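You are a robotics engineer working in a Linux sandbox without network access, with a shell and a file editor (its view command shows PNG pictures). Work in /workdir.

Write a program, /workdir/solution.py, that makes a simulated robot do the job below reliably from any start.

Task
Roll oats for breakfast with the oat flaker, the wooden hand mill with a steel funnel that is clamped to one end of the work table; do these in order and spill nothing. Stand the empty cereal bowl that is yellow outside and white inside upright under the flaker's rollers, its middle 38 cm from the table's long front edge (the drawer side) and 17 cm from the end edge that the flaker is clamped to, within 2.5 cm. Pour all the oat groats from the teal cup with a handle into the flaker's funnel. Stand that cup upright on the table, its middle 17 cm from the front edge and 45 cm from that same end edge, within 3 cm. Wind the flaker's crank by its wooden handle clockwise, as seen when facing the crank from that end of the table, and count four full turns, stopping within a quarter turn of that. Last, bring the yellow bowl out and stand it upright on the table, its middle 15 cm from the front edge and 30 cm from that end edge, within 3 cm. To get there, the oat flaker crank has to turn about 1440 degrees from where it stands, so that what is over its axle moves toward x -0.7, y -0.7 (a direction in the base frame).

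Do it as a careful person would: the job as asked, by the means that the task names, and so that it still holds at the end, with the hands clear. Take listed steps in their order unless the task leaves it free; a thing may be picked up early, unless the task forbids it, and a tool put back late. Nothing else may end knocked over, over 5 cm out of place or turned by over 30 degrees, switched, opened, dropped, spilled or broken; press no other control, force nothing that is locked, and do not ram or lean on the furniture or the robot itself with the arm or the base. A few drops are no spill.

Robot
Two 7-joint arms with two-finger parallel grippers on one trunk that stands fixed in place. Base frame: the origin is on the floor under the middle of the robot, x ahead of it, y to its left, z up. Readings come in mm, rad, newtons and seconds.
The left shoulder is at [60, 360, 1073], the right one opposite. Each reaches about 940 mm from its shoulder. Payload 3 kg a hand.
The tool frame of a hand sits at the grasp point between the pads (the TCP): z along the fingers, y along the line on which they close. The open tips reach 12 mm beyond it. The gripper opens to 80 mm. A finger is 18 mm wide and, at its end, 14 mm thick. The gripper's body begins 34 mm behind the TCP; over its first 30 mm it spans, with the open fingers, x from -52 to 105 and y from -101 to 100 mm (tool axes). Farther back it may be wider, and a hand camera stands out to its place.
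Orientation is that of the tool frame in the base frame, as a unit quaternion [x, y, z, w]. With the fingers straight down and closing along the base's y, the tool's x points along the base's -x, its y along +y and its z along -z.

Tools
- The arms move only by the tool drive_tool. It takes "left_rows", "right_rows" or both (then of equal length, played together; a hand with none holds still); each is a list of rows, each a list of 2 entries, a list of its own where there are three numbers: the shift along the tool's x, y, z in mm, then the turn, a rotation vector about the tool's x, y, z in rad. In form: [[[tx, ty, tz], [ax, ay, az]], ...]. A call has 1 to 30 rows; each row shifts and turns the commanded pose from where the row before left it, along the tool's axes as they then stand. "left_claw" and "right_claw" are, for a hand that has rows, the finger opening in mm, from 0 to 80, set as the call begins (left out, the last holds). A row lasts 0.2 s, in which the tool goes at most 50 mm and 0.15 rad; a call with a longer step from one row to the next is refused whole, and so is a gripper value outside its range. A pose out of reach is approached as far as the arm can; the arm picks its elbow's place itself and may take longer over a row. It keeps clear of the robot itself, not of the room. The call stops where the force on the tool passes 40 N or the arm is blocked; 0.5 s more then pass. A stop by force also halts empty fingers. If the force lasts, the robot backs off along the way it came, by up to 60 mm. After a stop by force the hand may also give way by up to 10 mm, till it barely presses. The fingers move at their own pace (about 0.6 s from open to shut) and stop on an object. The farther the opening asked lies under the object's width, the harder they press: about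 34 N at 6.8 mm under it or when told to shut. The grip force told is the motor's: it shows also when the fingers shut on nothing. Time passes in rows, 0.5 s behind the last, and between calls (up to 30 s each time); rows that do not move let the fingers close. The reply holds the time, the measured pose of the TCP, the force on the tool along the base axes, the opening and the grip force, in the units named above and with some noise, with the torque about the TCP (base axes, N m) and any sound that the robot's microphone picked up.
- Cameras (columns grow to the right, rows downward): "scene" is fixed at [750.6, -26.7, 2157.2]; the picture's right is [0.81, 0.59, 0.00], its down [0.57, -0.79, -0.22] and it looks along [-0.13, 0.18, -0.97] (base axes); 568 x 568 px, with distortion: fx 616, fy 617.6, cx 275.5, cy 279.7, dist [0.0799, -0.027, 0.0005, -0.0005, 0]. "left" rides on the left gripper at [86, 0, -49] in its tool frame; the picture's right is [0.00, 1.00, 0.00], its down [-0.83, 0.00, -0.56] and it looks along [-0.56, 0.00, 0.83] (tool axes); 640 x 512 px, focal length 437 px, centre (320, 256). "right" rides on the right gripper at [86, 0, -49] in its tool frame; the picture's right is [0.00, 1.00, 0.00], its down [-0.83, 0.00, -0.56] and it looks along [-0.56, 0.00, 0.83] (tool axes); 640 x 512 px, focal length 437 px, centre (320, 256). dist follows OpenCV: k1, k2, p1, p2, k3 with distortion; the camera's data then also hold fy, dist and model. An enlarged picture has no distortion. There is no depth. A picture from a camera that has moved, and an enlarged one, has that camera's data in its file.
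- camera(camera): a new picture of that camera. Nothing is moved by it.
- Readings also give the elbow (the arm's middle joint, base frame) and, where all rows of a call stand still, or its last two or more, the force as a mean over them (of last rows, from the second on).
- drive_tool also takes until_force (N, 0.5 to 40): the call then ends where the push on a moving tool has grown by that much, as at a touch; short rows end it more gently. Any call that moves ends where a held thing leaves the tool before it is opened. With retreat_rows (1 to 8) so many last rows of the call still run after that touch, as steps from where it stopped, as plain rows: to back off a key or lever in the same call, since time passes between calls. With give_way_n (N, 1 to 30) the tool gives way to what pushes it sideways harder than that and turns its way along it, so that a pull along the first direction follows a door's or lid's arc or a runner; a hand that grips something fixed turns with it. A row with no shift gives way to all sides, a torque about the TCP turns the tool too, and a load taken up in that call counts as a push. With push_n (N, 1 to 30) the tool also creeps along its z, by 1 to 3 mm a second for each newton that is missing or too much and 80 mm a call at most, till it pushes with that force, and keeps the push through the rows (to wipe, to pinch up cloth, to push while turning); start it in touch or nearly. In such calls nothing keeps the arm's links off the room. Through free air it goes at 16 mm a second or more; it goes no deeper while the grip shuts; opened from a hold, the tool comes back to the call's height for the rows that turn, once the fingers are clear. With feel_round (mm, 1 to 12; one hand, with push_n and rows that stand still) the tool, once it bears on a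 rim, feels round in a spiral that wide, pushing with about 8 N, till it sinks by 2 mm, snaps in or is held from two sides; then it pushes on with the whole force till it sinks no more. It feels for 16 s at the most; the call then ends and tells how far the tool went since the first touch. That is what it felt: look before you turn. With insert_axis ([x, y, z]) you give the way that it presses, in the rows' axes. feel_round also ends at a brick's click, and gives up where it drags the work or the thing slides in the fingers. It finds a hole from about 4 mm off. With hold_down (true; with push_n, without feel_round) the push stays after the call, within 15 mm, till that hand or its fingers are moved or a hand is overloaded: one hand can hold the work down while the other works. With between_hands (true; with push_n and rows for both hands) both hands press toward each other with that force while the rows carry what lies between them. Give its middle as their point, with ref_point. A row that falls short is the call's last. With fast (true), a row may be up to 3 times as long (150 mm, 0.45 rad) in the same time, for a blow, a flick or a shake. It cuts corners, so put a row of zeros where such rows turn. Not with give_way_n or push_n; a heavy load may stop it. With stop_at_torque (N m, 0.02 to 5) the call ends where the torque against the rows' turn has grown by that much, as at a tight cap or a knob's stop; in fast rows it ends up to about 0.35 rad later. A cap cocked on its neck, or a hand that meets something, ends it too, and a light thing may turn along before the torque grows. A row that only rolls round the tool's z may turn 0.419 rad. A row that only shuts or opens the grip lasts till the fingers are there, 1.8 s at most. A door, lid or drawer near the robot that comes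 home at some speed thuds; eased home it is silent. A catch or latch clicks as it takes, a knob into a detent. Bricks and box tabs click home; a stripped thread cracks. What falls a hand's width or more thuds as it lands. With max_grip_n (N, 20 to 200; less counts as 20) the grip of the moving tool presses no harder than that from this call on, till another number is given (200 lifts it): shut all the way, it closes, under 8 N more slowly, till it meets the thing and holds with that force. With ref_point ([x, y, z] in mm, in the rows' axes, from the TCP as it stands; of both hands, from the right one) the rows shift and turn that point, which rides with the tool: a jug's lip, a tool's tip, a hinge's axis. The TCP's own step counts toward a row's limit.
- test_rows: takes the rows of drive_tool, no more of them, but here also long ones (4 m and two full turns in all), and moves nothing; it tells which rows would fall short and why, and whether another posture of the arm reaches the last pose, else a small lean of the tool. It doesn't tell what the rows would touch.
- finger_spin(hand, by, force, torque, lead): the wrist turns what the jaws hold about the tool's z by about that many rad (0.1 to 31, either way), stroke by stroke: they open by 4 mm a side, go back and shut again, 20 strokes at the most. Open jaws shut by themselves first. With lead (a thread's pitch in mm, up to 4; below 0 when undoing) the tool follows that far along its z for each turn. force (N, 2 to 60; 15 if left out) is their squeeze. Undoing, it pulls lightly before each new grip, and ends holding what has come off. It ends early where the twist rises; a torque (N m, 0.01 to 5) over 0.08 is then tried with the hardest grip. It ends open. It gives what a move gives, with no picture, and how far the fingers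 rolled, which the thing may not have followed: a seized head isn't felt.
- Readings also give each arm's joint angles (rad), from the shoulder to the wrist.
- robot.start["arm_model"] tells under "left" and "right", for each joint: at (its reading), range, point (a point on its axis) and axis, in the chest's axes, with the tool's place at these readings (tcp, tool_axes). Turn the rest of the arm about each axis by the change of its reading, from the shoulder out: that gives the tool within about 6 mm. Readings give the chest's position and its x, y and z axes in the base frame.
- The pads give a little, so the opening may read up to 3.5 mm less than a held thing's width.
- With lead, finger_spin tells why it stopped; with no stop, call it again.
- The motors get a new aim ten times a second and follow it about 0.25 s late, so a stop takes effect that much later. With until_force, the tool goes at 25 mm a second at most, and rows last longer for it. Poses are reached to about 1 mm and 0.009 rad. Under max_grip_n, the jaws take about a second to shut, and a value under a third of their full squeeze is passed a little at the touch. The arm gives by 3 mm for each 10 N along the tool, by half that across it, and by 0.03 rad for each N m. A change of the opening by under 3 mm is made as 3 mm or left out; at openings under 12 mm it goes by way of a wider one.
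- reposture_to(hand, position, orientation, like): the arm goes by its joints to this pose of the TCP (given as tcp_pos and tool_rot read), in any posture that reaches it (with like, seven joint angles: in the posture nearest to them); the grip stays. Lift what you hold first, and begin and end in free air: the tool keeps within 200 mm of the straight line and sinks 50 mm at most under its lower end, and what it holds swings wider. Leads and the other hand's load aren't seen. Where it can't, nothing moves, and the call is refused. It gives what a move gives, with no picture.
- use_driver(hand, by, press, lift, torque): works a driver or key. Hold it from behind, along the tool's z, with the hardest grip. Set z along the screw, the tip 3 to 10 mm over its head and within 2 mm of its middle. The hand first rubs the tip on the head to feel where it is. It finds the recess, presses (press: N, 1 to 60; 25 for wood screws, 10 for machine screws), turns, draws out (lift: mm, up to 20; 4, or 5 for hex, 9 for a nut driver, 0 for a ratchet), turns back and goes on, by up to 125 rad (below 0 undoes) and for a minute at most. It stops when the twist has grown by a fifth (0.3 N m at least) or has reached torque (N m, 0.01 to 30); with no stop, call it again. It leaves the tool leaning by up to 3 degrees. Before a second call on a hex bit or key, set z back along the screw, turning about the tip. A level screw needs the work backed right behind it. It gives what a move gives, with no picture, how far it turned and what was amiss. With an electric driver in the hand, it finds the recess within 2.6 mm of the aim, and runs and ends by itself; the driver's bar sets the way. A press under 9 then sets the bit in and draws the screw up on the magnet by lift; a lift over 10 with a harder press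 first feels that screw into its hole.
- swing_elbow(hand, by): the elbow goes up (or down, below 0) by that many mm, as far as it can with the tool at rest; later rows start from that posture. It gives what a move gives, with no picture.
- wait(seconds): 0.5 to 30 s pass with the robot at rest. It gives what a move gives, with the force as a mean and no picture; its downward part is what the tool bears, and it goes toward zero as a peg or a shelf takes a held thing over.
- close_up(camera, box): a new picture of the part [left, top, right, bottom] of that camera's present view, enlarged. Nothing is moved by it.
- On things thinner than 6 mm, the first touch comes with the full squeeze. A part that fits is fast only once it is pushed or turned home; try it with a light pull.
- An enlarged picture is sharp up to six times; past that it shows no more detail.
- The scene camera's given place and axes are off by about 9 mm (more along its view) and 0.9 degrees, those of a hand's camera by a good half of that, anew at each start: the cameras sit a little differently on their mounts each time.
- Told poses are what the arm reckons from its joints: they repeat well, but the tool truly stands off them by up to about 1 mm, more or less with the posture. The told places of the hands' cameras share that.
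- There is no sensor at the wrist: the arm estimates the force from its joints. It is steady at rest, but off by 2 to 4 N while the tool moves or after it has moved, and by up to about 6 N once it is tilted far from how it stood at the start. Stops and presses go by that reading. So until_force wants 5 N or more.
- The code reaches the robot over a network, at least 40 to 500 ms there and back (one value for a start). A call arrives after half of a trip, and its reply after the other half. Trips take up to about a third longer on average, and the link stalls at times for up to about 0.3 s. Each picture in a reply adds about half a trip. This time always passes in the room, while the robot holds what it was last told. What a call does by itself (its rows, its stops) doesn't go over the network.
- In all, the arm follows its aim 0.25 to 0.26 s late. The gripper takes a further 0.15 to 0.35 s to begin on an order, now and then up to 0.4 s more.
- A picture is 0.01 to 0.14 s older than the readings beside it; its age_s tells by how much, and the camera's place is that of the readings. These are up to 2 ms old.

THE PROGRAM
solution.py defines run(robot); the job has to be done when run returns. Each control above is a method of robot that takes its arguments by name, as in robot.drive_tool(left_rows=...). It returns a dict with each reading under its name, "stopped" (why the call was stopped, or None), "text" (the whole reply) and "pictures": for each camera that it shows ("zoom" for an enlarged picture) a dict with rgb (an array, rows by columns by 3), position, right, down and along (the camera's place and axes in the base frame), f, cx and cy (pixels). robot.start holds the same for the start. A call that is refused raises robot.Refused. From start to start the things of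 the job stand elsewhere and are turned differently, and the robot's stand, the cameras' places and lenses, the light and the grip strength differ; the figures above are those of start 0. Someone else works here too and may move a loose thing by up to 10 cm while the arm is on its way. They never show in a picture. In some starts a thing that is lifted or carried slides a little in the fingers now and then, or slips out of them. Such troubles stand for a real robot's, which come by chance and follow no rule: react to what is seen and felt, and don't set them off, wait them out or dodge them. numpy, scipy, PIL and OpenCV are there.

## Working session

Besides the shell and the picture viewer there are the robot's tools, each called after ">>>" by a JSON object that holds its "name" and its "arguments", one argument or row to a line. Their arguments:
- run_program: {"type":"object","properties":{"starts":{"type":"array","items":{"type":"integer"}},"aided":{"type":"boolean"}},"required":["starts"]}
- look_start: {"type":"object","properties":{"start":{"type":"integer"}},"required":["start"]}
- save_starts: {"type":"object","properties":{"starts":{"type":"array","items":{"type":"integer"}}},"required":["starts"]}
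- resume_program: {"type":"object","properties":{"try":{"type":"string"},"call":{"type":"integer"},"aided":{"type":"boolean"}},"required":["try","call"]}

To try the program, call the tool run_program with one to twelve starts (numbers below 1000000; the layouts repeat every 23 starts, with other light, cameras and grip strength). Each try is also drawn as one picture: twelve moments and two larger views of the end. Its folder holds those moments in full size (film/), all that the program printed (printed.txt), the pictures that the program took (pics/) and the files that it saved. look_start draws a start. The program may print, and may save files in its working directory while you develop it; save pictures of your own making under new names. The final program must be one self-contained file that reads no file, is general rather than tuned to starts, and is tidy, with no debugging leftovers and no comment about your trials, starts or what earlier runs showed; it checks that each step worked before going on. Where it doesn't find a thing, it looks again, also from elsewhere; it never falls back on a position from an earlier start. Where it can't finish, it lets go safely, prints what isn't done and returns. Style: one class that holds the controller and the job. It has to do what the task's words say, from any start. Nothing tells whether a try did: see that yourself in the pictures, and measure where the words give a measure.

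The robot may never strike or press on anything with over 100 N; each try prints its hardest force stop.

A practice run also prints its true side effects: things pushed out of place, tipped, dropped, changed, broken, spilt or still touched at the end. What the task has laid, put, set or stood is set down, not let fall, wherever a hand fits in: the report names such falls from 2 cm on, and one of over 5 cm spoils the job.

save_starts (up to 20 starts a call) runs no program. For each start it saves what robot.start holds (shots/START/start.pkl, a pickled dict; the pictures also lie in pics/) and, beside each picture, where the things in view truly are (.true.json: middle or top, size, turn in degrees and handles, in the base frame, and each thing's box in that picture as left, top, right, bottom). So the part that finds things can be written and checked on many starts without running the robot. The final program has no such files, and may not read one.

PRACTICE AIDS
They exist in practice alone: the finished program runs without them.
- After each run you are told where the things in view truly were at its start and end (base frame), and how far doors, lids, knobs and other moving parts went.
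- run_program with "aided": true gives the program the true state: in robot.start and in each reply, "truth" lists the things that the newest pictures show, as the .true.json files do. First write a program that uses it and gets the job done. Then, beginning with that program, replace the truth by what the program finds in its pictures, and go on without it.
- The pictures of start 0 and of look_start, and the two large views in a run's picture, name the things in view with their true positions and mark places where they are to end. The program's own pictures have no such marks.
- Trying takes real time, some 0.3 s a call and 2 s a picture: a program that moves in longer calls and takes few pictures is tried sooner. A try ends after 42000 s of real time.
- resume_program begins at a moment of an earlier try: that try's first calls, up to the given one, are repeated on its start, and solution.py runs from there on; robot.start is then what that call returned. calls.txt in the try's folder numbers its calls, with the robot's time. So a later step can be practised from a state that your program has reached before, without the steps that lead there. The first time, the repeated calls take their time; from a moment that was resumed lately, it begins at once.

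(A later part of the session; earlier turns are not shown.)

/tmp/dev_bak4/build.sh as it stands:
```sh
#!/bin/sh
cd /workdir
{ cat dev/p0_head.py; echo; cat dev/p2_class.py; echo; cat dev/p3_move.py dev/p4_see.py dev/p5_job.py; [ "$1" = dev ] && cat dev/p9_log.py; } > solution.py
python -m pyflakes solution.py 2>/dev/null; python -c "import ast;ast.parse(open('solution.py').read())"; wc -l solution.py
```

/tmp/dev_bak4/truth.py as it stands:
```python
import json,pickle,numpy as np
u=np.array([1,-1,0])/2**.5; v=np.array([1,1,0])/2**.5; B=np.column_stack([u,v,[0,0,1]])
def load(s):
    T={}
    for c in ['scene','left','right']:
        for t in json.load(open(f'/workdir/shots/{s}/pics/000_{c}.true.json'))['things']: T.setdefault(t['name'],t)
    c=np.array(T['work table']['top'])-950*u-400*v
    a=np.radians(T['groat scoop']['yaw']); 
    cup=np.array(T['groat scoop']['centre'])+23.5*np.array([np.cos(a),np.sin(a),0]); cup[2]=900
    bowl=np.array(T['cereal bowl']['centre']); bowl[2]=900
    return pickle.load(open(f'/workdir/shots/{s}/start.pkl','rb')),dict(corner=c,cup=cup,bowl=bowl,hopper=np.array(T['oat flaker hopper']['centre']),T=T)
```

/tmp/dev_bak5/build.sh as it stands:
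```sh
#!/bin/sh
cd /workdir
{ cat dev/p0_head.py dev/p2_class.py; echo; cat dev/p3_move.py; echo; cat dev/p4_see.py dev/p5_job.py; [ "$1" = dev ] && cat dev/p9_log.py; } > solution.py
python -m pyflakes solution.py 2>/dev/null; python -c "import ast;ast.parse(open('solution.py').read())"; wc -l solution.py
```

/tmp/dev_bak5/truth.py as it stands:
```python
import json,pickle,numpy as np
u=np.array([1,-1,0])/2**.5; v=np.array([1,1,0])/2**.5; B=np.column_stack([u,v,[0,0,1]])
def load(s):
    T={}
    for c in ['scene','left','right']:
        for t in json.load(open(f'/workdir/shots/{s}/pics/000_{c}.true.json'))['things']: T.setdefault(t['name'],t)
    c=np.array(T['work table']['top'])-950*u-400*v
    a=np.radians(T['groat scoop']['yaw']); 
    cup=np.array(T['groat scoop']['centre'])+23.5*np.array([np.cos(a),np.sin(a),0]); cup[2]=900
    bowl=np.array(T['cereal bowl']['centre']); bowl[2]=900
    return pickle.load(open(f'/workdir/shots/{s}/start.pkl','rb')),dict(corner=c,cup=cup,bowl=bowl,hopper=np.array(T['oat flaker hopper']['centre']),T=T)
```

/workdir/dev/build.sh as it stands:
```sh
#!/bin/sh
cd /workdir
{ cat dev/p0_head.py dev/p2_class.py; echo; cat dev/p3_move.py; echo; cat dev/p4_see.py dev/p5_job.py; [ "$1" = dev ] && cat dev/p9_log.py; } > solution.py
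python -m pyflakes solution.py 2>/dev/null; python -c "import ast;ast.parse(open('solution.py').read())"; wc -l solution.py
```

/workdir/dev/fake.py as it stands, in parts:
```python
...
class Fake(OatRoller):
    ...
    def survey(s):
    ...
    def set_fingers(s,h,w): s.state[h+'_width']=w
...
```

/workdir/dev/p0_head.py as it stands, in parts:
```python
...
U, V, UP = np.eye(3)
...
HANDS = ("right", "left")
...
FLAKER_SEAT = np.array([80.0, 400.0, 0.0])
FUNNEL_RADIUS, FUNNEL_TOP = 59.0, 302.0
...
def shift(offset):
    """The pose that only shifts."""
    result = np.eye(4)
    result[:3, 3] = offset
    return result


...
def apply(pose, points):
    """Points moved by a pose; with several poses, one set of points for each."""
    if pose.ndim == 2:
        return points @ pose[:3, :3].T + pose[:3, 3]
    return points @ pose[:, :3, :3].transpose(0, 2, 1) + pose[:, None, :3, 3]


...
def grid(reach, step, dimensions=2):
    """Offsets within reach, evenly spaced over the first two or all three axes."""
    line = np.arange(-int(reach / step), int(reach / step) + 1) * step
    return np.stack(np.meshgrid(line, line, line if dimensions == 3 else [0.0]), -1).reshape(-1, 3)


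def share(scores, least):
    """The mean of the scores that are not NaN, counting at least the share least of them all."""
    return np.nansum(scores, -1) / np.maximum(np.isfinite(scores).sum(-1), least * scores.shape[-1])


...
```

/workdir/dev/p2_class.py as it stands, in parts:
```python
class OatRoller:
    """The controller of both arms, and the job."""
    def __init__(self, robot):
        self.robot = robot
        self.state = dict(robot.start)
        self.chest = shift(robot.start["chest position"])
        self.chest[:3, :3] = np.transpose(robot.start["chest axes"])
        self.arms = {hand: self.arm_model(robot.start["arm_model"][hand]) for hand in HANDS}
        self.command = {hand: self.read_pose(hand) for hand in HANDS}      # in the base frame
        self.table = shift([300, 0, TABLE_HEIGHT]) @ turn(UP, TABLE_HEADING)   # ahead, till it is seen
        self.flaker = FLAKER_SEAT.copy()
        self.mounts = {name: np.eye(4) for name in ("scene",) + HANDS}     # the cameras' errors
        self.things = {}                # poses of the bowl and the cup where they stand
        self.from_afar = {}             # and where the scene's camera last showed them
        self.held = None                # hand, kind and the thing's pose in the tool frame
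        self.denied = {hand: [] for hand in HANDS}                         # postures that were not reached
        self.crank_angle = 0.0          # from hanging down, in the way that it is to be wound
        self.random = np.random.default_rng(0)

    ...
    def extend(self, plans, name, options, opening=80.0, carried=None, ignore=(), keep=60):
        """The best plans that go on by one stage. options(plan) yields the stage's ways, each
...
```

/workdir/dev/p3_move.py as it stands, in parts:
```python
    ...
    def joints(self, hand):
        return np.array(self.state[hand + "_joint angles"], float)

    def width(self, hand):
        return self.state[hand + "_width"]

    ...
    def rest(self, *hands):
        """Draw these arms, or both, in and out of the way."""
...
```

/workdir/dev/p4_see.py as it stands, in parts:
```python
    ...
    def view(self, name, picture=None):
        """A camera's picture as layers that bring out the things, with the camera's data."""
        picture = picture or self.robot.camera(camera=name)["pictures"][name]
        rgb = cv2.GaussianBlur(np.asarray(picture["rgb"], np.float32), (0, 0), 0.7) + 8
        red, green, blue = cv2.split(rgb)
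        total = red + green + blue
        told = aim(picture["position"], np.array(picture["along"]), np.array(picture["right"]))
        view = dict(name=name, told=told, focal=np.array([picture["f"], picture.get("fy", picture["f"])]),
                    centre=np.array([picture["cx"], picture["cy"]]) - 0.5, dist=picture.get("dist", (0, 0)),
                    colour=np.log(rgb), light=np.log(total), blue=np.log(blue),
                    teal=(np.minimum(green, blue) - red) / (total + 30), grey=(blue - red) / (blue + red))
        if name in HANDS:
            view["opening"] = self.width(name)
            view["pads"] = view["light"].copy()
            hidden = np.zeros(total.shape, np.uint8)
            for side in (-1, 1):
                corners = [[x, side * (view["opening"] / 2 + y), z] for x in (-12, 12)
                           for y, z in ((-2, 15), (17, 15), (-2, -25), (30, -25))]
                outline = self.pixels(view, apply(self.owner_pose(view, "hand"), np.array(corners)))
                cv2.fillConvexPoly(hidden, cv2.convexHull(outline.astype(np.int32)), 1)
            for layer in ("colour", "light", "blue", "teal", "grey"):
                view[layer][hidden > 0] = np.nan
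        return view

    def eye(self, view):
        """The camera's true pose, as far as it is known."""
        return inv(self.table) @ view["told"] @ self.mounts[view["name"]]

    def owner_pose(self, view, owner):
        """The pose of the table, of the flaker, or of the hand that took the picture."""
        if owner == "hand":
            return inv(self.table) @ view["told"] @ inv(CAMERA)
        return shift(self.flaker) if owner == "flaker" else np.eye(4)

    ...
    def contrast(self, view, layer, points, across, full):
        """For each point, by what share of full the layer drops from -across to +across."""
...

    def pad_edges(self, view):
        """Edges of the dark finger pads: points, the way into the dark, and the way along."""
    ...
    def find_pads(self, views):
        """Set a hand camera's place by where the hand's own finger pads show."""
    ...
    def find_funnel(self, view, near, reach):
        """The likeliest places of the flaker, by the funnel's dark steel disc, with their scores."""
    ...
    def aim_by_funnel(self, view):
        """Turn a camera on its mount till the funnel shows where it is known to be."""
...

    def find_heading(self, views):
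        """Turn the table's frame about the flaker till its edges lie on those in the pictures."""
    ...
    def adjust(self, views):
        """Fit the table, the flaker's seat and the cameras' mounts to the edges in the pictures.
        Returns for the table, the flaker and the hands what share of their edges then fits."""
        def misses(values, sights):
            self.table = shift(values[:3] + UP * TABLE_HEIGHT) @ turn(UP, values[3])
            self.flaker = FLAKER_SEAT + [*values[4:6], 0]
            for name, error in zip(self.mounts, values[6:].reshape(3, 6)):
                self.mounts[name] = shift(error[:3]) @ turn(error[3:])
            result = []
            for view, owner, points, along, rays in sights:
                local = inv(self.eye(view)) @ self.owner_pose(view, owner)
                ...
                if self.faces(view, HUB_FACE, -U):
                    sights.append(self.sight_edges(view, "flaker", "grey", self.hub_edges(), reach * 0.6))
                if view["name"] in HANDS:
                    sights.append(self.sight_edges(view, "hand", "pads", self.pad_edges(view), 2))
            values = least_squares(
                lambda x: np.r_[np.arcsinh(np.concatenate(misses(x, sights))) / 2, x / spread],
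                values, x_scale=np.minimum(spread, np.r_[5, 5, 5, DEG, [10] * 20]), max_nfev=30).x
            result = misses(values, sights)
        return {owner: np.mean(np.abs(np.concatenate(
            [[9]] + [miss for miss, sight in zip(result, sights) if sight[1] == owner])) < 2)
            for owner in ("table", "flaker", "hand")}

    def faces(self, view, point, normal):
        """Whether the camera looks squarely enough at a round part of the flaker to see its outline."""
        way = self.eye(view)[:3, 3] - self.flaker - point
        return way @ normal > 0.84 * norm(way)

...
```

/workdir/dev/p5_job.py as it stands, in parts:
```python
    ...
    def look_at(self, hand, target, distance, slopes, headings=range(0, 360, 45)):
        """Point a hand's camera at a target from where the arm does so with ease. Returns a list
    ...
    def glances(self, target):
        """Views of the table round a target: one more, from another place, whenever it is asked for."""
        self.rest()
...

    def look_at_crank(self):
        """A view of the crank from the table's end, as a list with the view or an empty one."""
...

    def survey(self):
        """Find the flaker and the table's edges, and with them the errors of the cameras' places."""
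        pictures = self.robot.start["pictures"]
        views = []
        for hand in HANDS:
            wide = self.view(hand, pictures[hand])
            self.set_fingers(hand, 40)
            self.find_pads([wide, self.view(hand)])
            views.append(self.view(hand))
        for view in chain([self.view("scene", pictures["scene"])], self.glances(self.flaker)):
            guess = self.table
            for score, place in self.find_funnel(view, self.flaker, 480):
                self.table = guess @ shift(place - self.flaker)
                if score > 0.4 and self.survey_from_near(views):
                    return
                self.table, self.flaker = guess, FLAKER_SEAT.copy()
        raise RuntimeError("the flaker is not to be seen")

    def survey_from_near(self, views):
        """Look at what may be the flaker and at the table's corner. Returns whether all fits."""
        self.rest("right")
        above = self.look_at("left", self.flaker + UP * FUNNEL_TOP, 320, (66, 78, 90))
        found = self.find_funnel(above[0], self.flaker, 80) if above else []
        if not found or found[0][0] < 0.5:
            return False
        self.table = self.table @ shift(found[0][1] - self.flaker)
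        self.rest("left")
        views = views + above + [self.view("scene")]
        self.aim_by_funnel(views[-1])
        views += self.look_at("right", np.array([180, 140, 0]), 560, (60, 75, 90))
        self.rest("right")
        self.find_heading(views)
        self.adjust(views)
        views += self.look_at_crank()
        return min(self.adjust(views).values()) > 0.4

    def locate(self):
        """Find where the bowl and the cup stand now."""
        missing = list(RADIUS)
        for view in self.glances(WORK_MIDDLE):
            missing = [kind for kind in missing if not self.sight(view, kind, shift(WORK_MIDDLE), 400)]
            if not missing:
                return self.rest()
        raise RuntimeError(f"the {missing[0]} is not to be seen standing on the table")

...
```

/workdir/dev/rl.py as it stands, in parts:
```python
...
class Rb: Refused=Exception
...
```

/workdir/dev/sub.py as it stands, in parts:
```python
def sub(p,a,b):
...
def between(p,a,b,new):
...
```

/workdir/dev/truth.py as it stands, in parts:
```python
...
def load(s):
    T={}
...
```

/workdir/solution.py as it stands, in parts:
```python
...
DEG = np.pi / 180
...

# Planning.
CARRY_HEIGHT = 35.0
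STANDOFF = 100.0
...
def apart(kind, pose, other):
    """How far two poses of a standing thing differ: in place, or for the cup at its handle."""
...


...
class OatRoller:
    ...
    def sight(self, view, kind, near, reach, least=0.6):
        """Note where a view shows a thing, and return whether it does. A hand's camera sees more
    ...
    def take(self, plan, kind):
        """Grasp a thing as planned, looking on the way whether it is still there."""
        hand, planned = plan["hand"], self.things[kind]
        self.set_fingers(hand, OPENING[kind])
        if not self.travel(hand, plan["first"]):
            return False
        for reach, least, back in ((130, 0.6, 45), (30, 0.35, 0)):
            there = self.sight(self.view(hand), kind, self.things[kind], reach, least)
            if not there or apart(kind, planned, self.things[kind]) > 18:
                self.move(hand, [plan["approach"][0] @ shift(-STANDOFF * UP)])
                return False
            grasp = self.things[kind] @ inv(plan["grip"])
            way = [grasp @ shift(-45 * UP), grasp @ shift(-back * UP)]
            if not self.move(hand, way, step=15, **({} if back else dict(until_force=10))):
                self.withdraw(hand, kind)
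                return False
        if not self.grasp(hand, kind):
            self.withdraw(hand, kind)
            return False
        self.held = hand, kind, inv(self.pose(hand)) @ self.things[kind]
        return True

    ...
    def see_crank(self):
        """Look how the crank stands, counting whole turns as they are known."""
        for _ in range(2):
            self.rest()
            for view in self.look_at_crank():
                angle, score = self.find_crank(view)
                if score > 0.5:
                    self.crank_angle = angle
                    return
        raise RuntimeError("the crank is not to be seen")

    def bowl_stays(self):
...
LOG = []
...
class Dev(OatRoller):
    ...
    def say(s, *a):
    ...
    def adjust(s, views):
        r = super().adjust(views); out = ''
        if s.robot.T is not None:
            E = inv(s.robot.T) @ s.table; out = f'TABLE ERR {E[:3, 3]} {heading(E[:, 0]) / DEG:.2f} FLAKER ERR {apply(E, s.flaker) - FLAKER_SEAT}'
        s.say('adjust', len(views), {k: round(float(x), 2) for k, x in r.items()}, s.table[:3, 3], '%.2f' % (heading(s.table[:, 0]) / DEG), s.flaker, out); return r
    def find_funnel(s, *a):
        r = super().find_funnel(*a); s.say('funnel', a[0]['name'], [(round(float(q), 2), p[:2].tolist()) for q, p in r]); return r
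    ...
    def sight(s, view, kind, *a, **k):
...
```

```bash
cd /workdir && cat > /tmp/a3.py <<'EOF'
exec(open('/workdir/dev/rl.py').read())
import truth as TR
def pic(f):
    p=json.load(open(f[:-3]+'json')); p['rgb']=np.array(Image.open(f).convert('RGB')); return p
def best2(o,views,mode):
    offsets=grid(26,1.6,3); step=1.6; C=[]
    for view in views:
        points, across, _ = o.pad_edges(view); hand=o.owner_pose(view,'hand')
        moved = apply(hand, points) - (offsets @ o.eye(view)[:3, :3].T)[:, None]
        C.append(o.contrast(view,'pads',moved,across @ hand[:3, :3].T * step,0.6).reshape(-1,2,12))
    C=np.concatenate(C,1); lines=share(C[:,:,:7],0.7); tips=share(C[:,:,7:],1).mean(1)
    score=[(lines.min(1)+tips)/2, lines.min(1)*(1+tips)/2][mode]
    k=score.argmax(); far=norm(offsets-offsets[k],axis=1)>8
    return offsets[k],score[k],score[far].max(),offsets[far][score[far].argmax()]
out=[]
ds=sorted(glob.glob('/workdir/runs/02[126]_*'))
for d in ds:
    st=int(d.split('start')[-1]); start,t=TR.load(st%23); r=Rb(); r.start=start; o=OatRoller(r)
    for h in HANDS:
        fs=sorted(glob.glob(f'{d}/pics/*_{h}.png'))[:2]; views=[]
        for f,w in zip(fs,(80,40)):
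            o.state[h+'_width']=w; views.append(o.view(h,pic(f)))
        res=[best2(o,views,m) for m in (0,1)]
        print(st,h,*[f'{x[0]} {x[1]:.2f} {x[2]:.2f} {x[3]}|' for x in res],flush=True); out.append([(x[1],x[1]-x[2]) for x in res])
out=np.array(out); np.set_printoptions(precision=2); print(out.mean(0),np.sort(out,0)[:4])
EOF
OMP_NUM_THREADS=1 python /tmp/a3.py | tail -62
```

```text
199 right [ 3.2  0.  -9.6] 0.90 0.61 [  3.2 -12.8  -3.2]| [ 3.2  0.  -9.6] 0.90 0.33 [ 3.2 -1.6 -1.6]|
199 left [ 4.8 -8.   8. ] 0.90 0.37 [  1.6 -14.4  -9.6]| [ 4.8 -8.   8. ] 0.90 0.23 [ 11.2 -16.    3.2]|
133 right [-3.2  0.  -3.2] 0.98 0.68 [ -4.8 -11.2   4.8]| [-3.2  0.  -3.2] 0.98 0.39 [ -4.8 -12.8   1.6]|
133 left [  1.6   0.  -11.2] 1.00 0.59 [  1.6 -12.8  -6.4]| [  1.6   0.  -11.2] 1.00 0.36 [ -4.8 -12.8   3.2]|
157 right [8.  1.6 0. ] 0.99 0.60 [  8.  -12.8   4.8]| [8.  1.6 0. ] 0.99 0.36 [ 6.4 -9.6  6.4]|
157 left [ 0.  -4.8 -8. ] 0.99 0.67 [ -1.6 -14.4   0. ]| [ 0.  -4.8 -8. ] 0.99 0.40 [  0.   -3.2 -16. ]|
166 right [-1.6  6.4  1.6] 0.91 0.62 [-1.6 -6.4  8. ]| [-1.6  6.4  1.6] 0.91 0.31 [-1.6 -4.8  9.6]|
166 left [ 4.8 -1.6 -4.8] 0.97 0.69 [  4.8 -12.8   1.6]| [ 4.8 -1.6 -4.8] 0.97 0.39 [  4.8 -12.8   1.6]|
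167 right [-1.6  4.8 -4.8] 0.97 0.64 [-1.6 -4.8  4.8]| [-1.6  4.8 -4.8] 0.97 0.31 [-1.6  3.2  3.2]|
167 left [-3.2 -3.2  3.2] 1.00 0.59 [ -3.2 -14.4  11.2]| [-3.2 -3.2  3.2] 1.00 0.37 [-1.6 -6.4 11.2]|
168 right [0. 0. 8.] 0.78 0.56 [  0.  -11.2  16. ]| [0. 0. 8.] 0.76 0.37 [ 4.8 -6.4 -3.2]|
168 left [0.  0.  4.8] 0.88 0.65 [ 0.  -9.6 14.4]| [0.  0.  4.8] 0.88 0.43 [ 6.4 -4.8 -4.8]|
170 right [ -1.6  -3.2 -12.8] 1.00 0.64 [ -1.6 -14.4  -6.4]| [ -1.6  -3.2 -12.8] 1.00 0.32 [ -1.6 -16.   -8. ]|
170 left [ 0.  -4.8 -4.8] 1.00 0.69 [  0.  -14.4   3.2]| [ 0.  -4.8 -4.8] 1.00 0.40 [  0.  -14.4   3.2]|
171 right [-1.6  0.  -3.2] 0.96 0.62 [ -1.6 -11.2   4.8]| [-1.6  0.  -3.2] 0.96 0.38 [-1.6 -1.6  4.8]|
171 left [ 0.   4.8 -1.6] 1.00 0.60 [ 0.  -6.4  3.2]| [ 0.   4.8 -1.6] 1.00 0.49 [  6.4   0.  -12.8]|
173 right [-1.6 -6.4  3.2] 0.86 0.53 [  3.2 -11.2  -8. ]| [-1.6 -6.4  3.2] 0.86 0.33 [-1.6 -3.2 -4.8]|
173 left [ 1.6  6.4 11.2] 1.00 0.59 [ 1.6 -4.8 19.2]| [ 1.6  6.4 11.2] 1.00 0.34 [ 1.6 -8.  14.4]|
174 right [ 1.6 -3.2  4.8] 0.77 0.56 [  1.6 -12.8  16. ]| [ 1.6 -3.2  4.8] 0.77 0.45 [  8.  -11.2   0. ]|
174 left [-1.6 -1.6  4.8] 0.85 0.70 [ -1.6 -11.2  12.8]| [-1.6 -1.6  4.8] 0.85 0.41 [ -1.6 -11.2  12.8]|
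175 right [-3.2  1.6  9.6] 1.00 0.66 [ 3.2 -3.2  0. ]| [-3.2  1.6  9.6] 1.00 0.53 [ 3.2 -3.2  0. ]|
175 left [-1.6  3.2  3.2] 1.00 0.62 [-1.6 -9.6  8. ]| [-1.6  3.2  3.2] 1.00 0.38 [-3.2 -6.4 11.2]|
176 right [ 1.6 -4.8  3.2] 0.90 0.53 [  1.6 -16.    8. ]| [ 1.6 -4.8  3.2] 0.90 0.37 [ 3.2 -1.6 -4.8]|
176 left [  3.2   3.2 -14.4] 1.00 0.63 [ 3.2 -8.  -6.4]| [  3.2   3.2 -14.4] 1.00 0.35 [ 3.2  0.  -6.4]|
23 right [0.  1.6 3.2] 0.99 0.64 [-1.6 -8.  11.2]| [0.  1.6 3.2] 0.98 0.38 [-3.2 -8.  11.2]|
23 left [ 4.8 -3.2  9.6] 0.78 0.39 [11.2 -6.4  0. ]| [ 4.8 -3.2  9.6] 0.71 0.28 [4.8 1.6 3.2]|
207 right [0.  0.  6.4] 1.00 0.66 [  0.  -11.2  14.4]| [0.  0.  6.4] 1.00 0.37 [ 0.  -4.8 14.4]|
207 left [-1.6 -1.6 -3.2] 0.97 0.68 [ -3.2 -11.2   8. ]| [-1.6 -1.6 -3.2] 0.97 0.51 [  3.2  -6.4 -12.8]|
208 right [1.6 1.6 1.6] 0.76 0.64 [  1.6 -11.2   8. ]| [1.6 1.6 1.6] 0.76 0.38 [  1.6 -11.2   8. ]|
208 left [-1.6  3.2  3.2] 1.00 0.66 [-1.6 -8.  11.2]| [-1.6  3.2  3.2] 1.00 0.36 [-1.6 -8.  11.2]|
209 right [ 6.4  0.  -9.6] 1.00 0.64 [ 4.8 -9.6  0. ]| [ 6.4  0.  -9.6] 1.00 0.30 [  0.  -12.8   0. ]|
209 left [-3.2 -1.6  4.8] 0.97 0.58 [ -4.8 -12.8  14.4]| [-3.2 -1.6  4.8] 0.97 0.27 [-3.2 -4.8 12.8]|
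210 right [ 1.6 -8.  -3.2] 0.83 0.54 [  1.6 -19.2   4.8]| [ 1.6 -8.  -3.2] 0.83 0.43 [  8.  -14.4 -12.8]|
210 left [-3.2  1.6 -6.4] 0.89 0.62 [-3.2 -9.6 -1.6]| [-3.2  1.6 -6.4] 0.89 0.32 [-6.4 -9.6  1.6]|
211 right [-1.6 -3.2  3.2] 0.85 0.58 [ -1.6 -14.4  12.8]| [-1.6 -3.2  3.2] 0.85 0.37 [-1.6 -8.  11.2]|
211 left [ 4.8 -1.6 -3.2] 1.00 0.64 [ 4.8 -9.6  8. ]| [ 4.8 -1.6 -3.2] 1.00 0.36 [  6.4 -14.4   0. ]|
212 right [4.8 1.6 3.2] 0.90 0.60 [ 4.8 -9.6 12.8]| [4.8 1.6 3.2] 0.90 0.40 [11.2 -3.2 -4.8]|
212 left [-3.2  3.2  8. ] 0.98 0.61 [-3.2 -8.  14.4]| [-3.2  3.2  8. ] 0.98 0.35 [-3.2 -8.  14.4]|
213 right [ 3.2  1.6 11.2] 0.84 0.74 [ 9.6 -1.6  1.6]| [ 3.2  1.6 11.2] 0.84 0.61 [ 9.6 -1.6  1.6]|
213 left [ 6.4 -1.6  1.6] 1.00 0.64 [  6.4 -16.    4.8]| [ 6.4 -1.6  1.6] 1.00 0.36 [  6.4 -16.    4.8]|
214 right [-3.2  0.  -1.6] 0.90 0.68 [-4.8 -9.6  6.4]| [-3.2  0.  -1.6] 0.90 0.39 [-4.8 -9.6  6.4]|
214 left [0.  0.  1.6] 1.00 0.65 [  0.  -11.2   9.6]| [0.  0.  1.6] 1.00 0.38 [  0.  -11.2   9.6]|
215 right [-4.8  0.   6.4] 0.83 0.60 [ -4.8 -11.2  14.4]| [-4.8  0.   6.4] 0.83 0.45 [ 0.  -4.8 -6.4]|
215 left [-3.2  4.8  1.6] 0.98 0.62 [-3.2 -4.8  9.6]| [-3.2  4.8  1.6] 0.98 0.30 [-4.8 -4.8 11.2]|
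216 right [-11.2 -17.6 -19.2] 0.55 0.46 [ -8.  -14.4 -11.2]| [ -9.6 -19.2 -11.2] 0.23 0.21 [  3.2 -16.   -3.2]|
216 left [0.  1.6 4.8] 1.00 0.64 [ 0.  -8.  14.4]| [0.  1.6 4.8] 1.00 0.34 [ 0.  -9.6 11.2]|
217 right [ -3.2  -4.8 -12.8] 0.93 0.67 [ -4.8 -14.4  -3.2]| [ -3.2  -4.8 -12.8] 0.93 0.43 [  1.6  -9.6 -24. ]|
217 left [-6.4  6.4  4.8] 1.00 0.57 [-6.4 -6.4  8. ]| [-6.4  6.4  4.8] 1.00 0.31 [-6.4 -6.4  8. ]|
218 right [-4.8  4.8 -3.2] 0.79 0.57 [-4.8 -6.4  1.6]| [-4.8  4.8 -3.2] 0.79 0.35 [-8.   8.   4.8]|
218 left [11.2  0.   0. ] 0.95 0.55 [ 11.2 -12.8   3.2]| [11.2  0.   0. ] 0.95 0.34 [  9.6 -11.2   3.2]|
[[0.94 0.33]
 [0.93 0.56]] [[[0.55 0.09]
  [0.23 0.03]]

 [[0.76 0.1 ]
  [0.71 0.23]]

 [[0.77 0.12]
  [0.76 0.32]]

 [[0.78 0.15]
  [0.76 0.38]]]
```

```bash
cd /workdir && cat dev/sub.py && grep -n "denied\|find_pads\|survey" dev/fake.py | head -20; cat > /tmp/ed.py <<'EOF'
exec(open('/workdir/dev/sub.py').read())
between('p4_see','    def find_pads(self, views):','    def find_funnel(','''    def find_pads(self, hand):
        """Set a hand camera's place by where its own finger pads show at two openings, so that the
        back of each pad fits in both pictures. Returns a new view from that camera."""
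        views = []
        for opening in (20, 40):
            self.set_fingers(hand, opening)
            views.append(self.view(hand))
        for reach, step in ((26, 1.6), (5, 0.5)):
            offsets, fits = grid(reach, step, 3), []
            for view in views:
                points, across, _ = self.pad_edges(view)
                tool = self.owner_pose(view, "hand")
                moved = apply(tool, points) - (offsets @ self.eye(view)[:3, :3].T)[:, None]
                fits.append(self.contrast(view, "pads", moved, across @ tool[:3, :3].T * step, 0.6))
            backs, tips = np.split(np.hstack(fits).reshape(len(offsets), 4, -1), [7], 2)
            score = share(backs, 0.7).min(1) * (1 + share(tips, 1).mean(1))
            self.mounts[hand] = self.mounts[hand] @ shift(offsets[score.argmax()])
        return self.view(hand)

''')
EOF
python /tmp/ed.py; grep -n "def survey" -B2 -A40 dev/p4_see.py | head -5
```

```text
def sub(p,a,b):
    p='/workdir/dev/'+p+'.py'; s=open(p).read(); assert s.count(a)==1,(p,a,s.count(a)); open(p,'w').write(s.replace(a,b))
def between(p,a,b,new):
    p='/workdir/dev/'+p+'.py'; s=open(p).read(); i=s.index(a); j=s.index(b,i) if b else len(s); open(p,'w').write(s[:i]+new+s[j:])
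12:    def survey(s):
```

```bash
cd /workdir && cat > /tmp/ed.py <<'EOF'
exec(open('/workdir/dev/sub.py').read())
between('p4_see','    def survey(self):','    def locate(self):','''    def survey(self):
        """Find the flaker and the table's edges, and with them the errors of the cameras' places."""
        first = self.view("scene", self.robot.start["pictures"]["scene"])
        for view in chain([first], self.glances(self.flaker)):
            guess = self.table
            for score, place in self.find_funnel(view, self.flaker, 480):
                self.table = guess @ shift(place - self.flaker)
                if score > 0.4 and self.survey_from_near():
                    return
                self.table, self.flaker = guess, FLAKER_SEAT.copy()
                self.mounts = dict.fromkeys(self.mounts, np.eye(4))
        raise RuntimeError("the flaker is not to be seen")

    def survey_from_near(self):
        """Look at what may be the flaker and at the table's corner. Returns whether all fits."""
        views = [self.find_pads(hand) for hand in HANDS]
        self.rest("right")
        above = self.look_at("left", self.flaker + UP * FUNNEL_TOP, 320, (66, 78, 90))
        self.rest("left")
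        found = self.find_funnel(above[0], self.flaker, 80) if above else []
        if not found or found[0][0] < 0.5:
            return self.in_vain(above)
        self.table = self.table @ shift(found[0][1] - self.flaker)
        views += above + [self.view("scene")]
        self.aim_by_funnel(views[-1])
        corner = self.look_at("right", np.array([180, 140, 0]), 560, (60, 75, 90))
        self.rest("right")
        self.find_heading(views + corner)
        if self.adjust(views + corner) < 0.55:
            return self.in_vain(above + corner)
        end = self.look_at_crank()
        self.rest()
        return self.adjust(views + corner + end) > 0.55 or self.in_vain(above + corner + end)

    def in_vain(self, views):
        """See to it that the next looks are taken from elsewhere than these were. Returns False."""
        for view in views:
            self.shunned[view["name"]].append(view["joints"])
        return False

''')
sub('p4_see','''            view["opening"] = self.width(name)
            view["pads"] = view["light"].copy()
''','''            view.update(joints=self.joints(name), opening=self.width(name), pads=view["light"].copy())
''')
between('p4_see','        return {owner: np.mean(np.abs(np.concatenate(','    def faces(','''        fits = {}
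        for miss, (view, owner, *_) in zip(result, sights):
            fits.setdefault((view["name"], owner), []).extend(np.abs(miss) < 2)
        self.fits = {k: (round(float(np.mean(x)), 2), len(x)) for k, x in fits.items() if x}
        return min(np.mean(fit) for fit in fits.values() if len(fit) >= 12)

''')
sub('p4_see','Returns for the table, the flaker and the hands what share of their edges then fits.','Returns what share of the edges then fits, for the camera and the thing with the least.')
EOF
python /tmp/ed.py; sed -i 's/self\.denied/self.shunned/g' dev/p[2-5]*.py; grep -n "shunned" dev/p[2-5]*.py; grep -n "denied" dev/*.py; sed -n 1,200p dev/fake.py
```

```text
dev/p2_class.py:18:        self.shunned = {hand: [] for hand in HANDS}                         # postures that were not reached
dev/p2_class.py:161:        cost += sum(2.5 * (norm(joints - posture, axis=1) < 0.6) for posture in self.shunned[hand])
dev/p3_move.py:64:        cost += sum(norm(dense - posture, axis=1) < 0.3 for posture in self.shunned[hand])
dev/p3_move.py:97:            self.shunned[hand].append(goal)
dev/p3_move.py:103:                    self.shunned[hand] += [joints, goal]
dev/clean_v1.py:214:        self.denied = {hand: [] for hand in HANDS}                         # postures that were not reached
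dev/clean_v1.py:369:        cost += sum(2.5 * (norm(joints - posture, axis=1) < 0.6) for posture in self.denied[hand])
dev/clean_v1.py:624:            cost += sum(norm(dense - posture, axis=1).min() < 0.3 for posture in self.denied[hand])
dev/clean_v1.py:628:            self.denied[hand].append(goal)
dev/clean_v1.py:634:                    self.denied[hand] += [joints, goal]
import sys,time; sys.path.insert(0,'/workdir/dev')
import truth as TR, numpy as np
exec(''.join(open(f'/workdir/dev/{n}.py').read()+'\n' for n in('p0_head','p2_class','p3_move','p4_see','p5_job')))
np.set_printoptions(suppress=True,precision=1,linewidth=220)
class Rb:
    class Refused(Exception): pass
    def wait(s,**k): return {}
class Fake(OatRoller):
    def put(s,h,q):
        s.state[h+'_joint angles']=q; P=s.table@s.forward(h,q[None])[0][0]
        s.state[h+'_tcp_pos']=P[:3,3]; s.state[h+'_tool_rot']=Rotation.from_matrix(P[:3,:3]).as_quat(); s.command[h]=P; s.state['stopped']=None
    def survey(s):
        s.log=[]; s.mingap=99
        for h in HANDS: s.put(h,s.joints(h))
        s.rest('right')
        if not s.look_at("left", s.flaker + UP * FUNNEL_TOP, 320, (66, 78, 90)): s.log.append('NOLOOK1')
        s.rest('left')
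        if not s.look_at("right", np.array([180, 140, 0]), 560, (60, 75, 90)): s.log.append('NOLOOK2')
        s.rest('right')
        if not s.look_at_crank(): s.log.append('NOLOOK3')
    def view(s,name,p=None): return dict(name=name)
    def sight(s,view,kind,*a,**k): s.things[kind]=s.true[kind].copy(); return True
    def reposture(s,h,q): s.put(h,q); return True
    def route(s,h,g):
        r=super().route(h,g)
        if r is None: s.log.append('NOROUTE '+h+' '+sys._getframe(2).f_code.co_name)
        return r
    def set_fingers(s,h,w): s.state[h+'_width']=w
    def grasp(s,h,kind): s.state[h+'_width']=WIDTH[kind]; return True
    def move(s,h,way,step=30,swing=.1,give=5,**k):
        q=s.joints(h)[None]; P=s.commanded(h)
        for e in way:
            for T in steps_between(P[None],e[None],30,.14): q,miss=s.track(h,q,T,3)
            P=e
        s.put(h,q[0])
        if miss[0]>give: s.log.append('short '+sys._getframe(1).f_code.co_name)
        return miss[0]<give
    def lower(s,spot):
        h,kind,grip=s.held; s.move(h,[spot@inv(grip)])
        s.true[kind]=shift([*s.rng.normal(0,2,2),0])@spot; s.things[kind]=s.true[kind].copy(); s.withdraw(h,kind)
    def follows(s,*a): return True
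    def rim_steps(s): return 0
    def slide(s,b): return 0
    def groats_in(s,*a): return 0
    def tip(s,plan,t): s.log.append('off %.0f'%(wrap(plan['lip'][1]-heading(s.held[2][2]))/DEG)); return super().tip(plan,t)
    def find_crank(s,v): return s.crank_angle,1
    def best_plan(s,pl):
        p=super().best_plan(pl); s.log.append(sys._getframe(1).f_code.co_name[:4]+(' %s%.1f'%(p['hand'][0],p['cost']) if p else ' NONE')); return p
def run1(seed):
    rng=np.random.default_rng(seed); d,t=TR.load(seed%23); r=Rb(); r.start=d; o=Fake(r); o.rng=rng
    o.table=shift(t['corner'])@turn(UP,-45*DEG); Ti=inv(o.table)
    o.true={'bowl':shift(apply(Ti,t['bowl'])),'cup':shift(apply(Ti,t['cup']))@turn(UP,90*DEG)}
    if seed>=1000:   # another layout's stand
        o.table=shift(TR.load(int(rng.integers(23)))[1]['corner'])@turn(UP,-45*DEG)
    if seed>=23:     # moved by someone
        for kind in o.true:
            for k in range(100):
                P=shift(level(rng.uniform(0,7))*rng.uniform(30,100))@o.true[kind]; u,v=P[:2,3]; r_=RADIUS[kind]
                if min(u,v)>r_*.7 and norm((P-o.true['cup' if kind=='bowl' else 'bowl'])[:2,3])>125 and (v<270-r_ or u<395-r_) and v<400 and norm(P[:2,3]-[60,400])>130:
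                    o.true[kind]=P; break
    head=f"{seed} stand {apply(o.table,FLAKER_SEAT)[:2].round()} bowl {o.true['bowl'][:2,3].round()} cup {o.true['cup'][:2,3].round()}"
    t0=time.time(); import io,contextlib; f=io.StringIO()
    with contextlib.redirect_stdout(f): o.run()
    print(head,'%.0fs'%(time.time()-t0),f.getvalue().strip()[:70].replace(': the oats are rolled, and the cup and the bowl stand at their pla',''),'|',', '.join(o.log),flush=True)
if __name__=='__main__':
    for s in map(int,sys.argv[1:]): run1(s)Traceback (most recent call last):
  File "/tmp/ed.py", line 2, in <module>
    between('p4_see','    def survey(self):','    def locate(self):','''    def survey(self):
    ~~~~~~~^^^^^^^^^^^^^^^^^^^^^^^^^^^^^^^^^^^^^^^^^^^^^^^^^^^^^^^^^^^^^^^^^^^^^^^^^^^^^^^^^^
            """Find the flaker and the table's edges, and with them the errors of the cameras' places."""
            ^^^^^^^^^^^^^^^^^^^^^^^^^^^^^^^^^^^^^^^^^^^^^^^^^^^^^^^^^^^^^^^^^^^^^^^^^^^^^^^^^^^^^^^^^^^^^
    ...<37 lines>...
    
    
    ''')
    ^^^^
  File "<string>", line 4, in between
ValueError: substring not found
```

```bash
cd /workdir && cat > /tmp/ed.py <<'EOF'
exec(open('/workdir/dev/sub.py').read())
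between('p5_job','    def survey(self):','    def locate(self):','''    def shun(self, views):
        """See to it that the next looks are taken from elsewhere than these, which were in vain."""
        for view in views:
            if view["name"] in HANDS:
                self.shunned[view["name"]].append(view["joints"])

    def survey(self):
        """Find the flaker and the table's edges, and with them the errors of the cameras' places."""
        first = self.view("scene", self.robot.start["pictures"]["scene"])
        for view in chain([first], self.glances(self.flaker)):
            guess = self.table
            for place in [place for score, place in self.find_funnel(view, self.flaker, 480) if score > 0.4]:
                self.table = guess @ shift(place - self.flaker)
                views = [self.find_pads(hand) for hand in HANDS]
                if self.survey_from_near(views):
                    return
                self.shun(views[2:])
                self.rest()
                self.table, self.flaker = guess, FLAKER_SEAT.copy()
                self.mounts = dict.fromkeys(self.mounts, np.eye(4))
        raise RuntimeError("the flaker is not to be seen")

    def survey_from_near(self, views):
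        """Add looks at what may be the flaker and at the table's corner. Returns whether all fits."""
        self.rest("right")
        views += self.look_at("left", self.flaker + UP * FUNNEL_TOP, 320, (66, 78, 90))
        found = self.find_funnel(views[-1], self.flaker, 80)
        if not found or found[0][0] < 0.5:
            return False
        self.table = self.table @ shift(found[0][1] - self.flaker)
        self.rest("left")
        views.append(self.view("scene"))
        self.aim_by_funnel(views[-1])
        views += self.look_at("right", np.array([180, 140, 0]), 560, (60, 75, 90))
        self.rest("right")
        self.find_heading(views)
        if self.adjust(views) < GOOD_FIT:
            return False
        views += self.look_at_crank()
        return self.adjust(views) >= GOOD_FIT

''')
sub('p4_see','''            view["opening"] = self.width(name)
            view["pads"] = view["light"].copy()
''','''            view.update(joints=self.joints(name), opening=self.width(name), pads=view["light"].copy())
''')
between('p4_see','        return {owner: np.mean(np.abs(np.concatenate(','    def faces(','''        fits = {}
        for miss, (view, owner, *_) in zip(result, sights):
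            fits.setdefault((view["name"], owner), []).extend(np.abs(miss) < 2)
        self.fits = {k: (round(float(np.mean(x)), 2), len(x)) for k, x in fits.items() if x}
        return min(np.mean(fit) for fit in fits.values() if len(fit) >= 12)

''')
sub('p4_see','Returns for the table, the flaker and the hands what share of their edges then fits.','Returns what share of the edges then fits, for the camera and the thing with the least.')
sub('p2_class','self.shunned = {hand: [] for hand in HANDS}                         # postures that were not reached','self.shunned = {hand: [] for hand in HANDS}                        # postures that led nowhere')
sub('p0_head','''# Planning.
''','''GOOD_FIT = 0.3                                           # share of the edges that lie where they should

# Planning.
''')
sub('p5_job','''            there = self.sight(self.view(hand), kind, self.things[kind], reach, least)
            if not there or apart(kind, planned, self.things[kind]) > 18:
''','''            there = self.sight(self.view(hand), kind, self.things[kind], reach, least)
            if not there:
                self.shunned[hand].append(plan["first"])
            if not there or apart(kind, planned, self.things[kind]) > 18:
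''')
sub('p5_job','''                    self.crank_angle = angle
                    return
''','''                    self.crank_angle = angle
                    return
                self.shun([view])
''')
sub('p5_job','''        for _ in range(2):
            self.rest()
            for view in self.look_at_crank():''','''        for _ in range(4):
            self.rest()
            for view in self.look_at_crank():''')
sub('p9_log',"{k: round(float(x), 2) for k, x in r.items()}","'%.2f' % r, s.fits")
sub('p9_log',"    def find_funnel(s, *a):","""    def find_pads(s, hand):
        r = super().find_pads(hand); s.say('pads', hand, s.mounts[hand][:3, 3]); return r
    def find_funnel(s, *a):""")
EOF
python /tmp/ed.py; cat > dev/p8_survey.py <<'EOF'

def _run(self):
    self.survey(); self.locate()
    self.say('mounts', {k: np.r_[m[:3, 3], Rotation.from_matrix(m[:3, :3]).as_rotvec() / DEG] for k, m in self.mounts.items()})
    print([l[l.index('TABLE ERR'):] for l in LOG if 'TABLE ERR' in l][-1:])
Dev.run = _run
EOF
sh dev/build.sh dev; cat dev/p8_survey.py >> solution.py
```

```text
1526 solution.py
```

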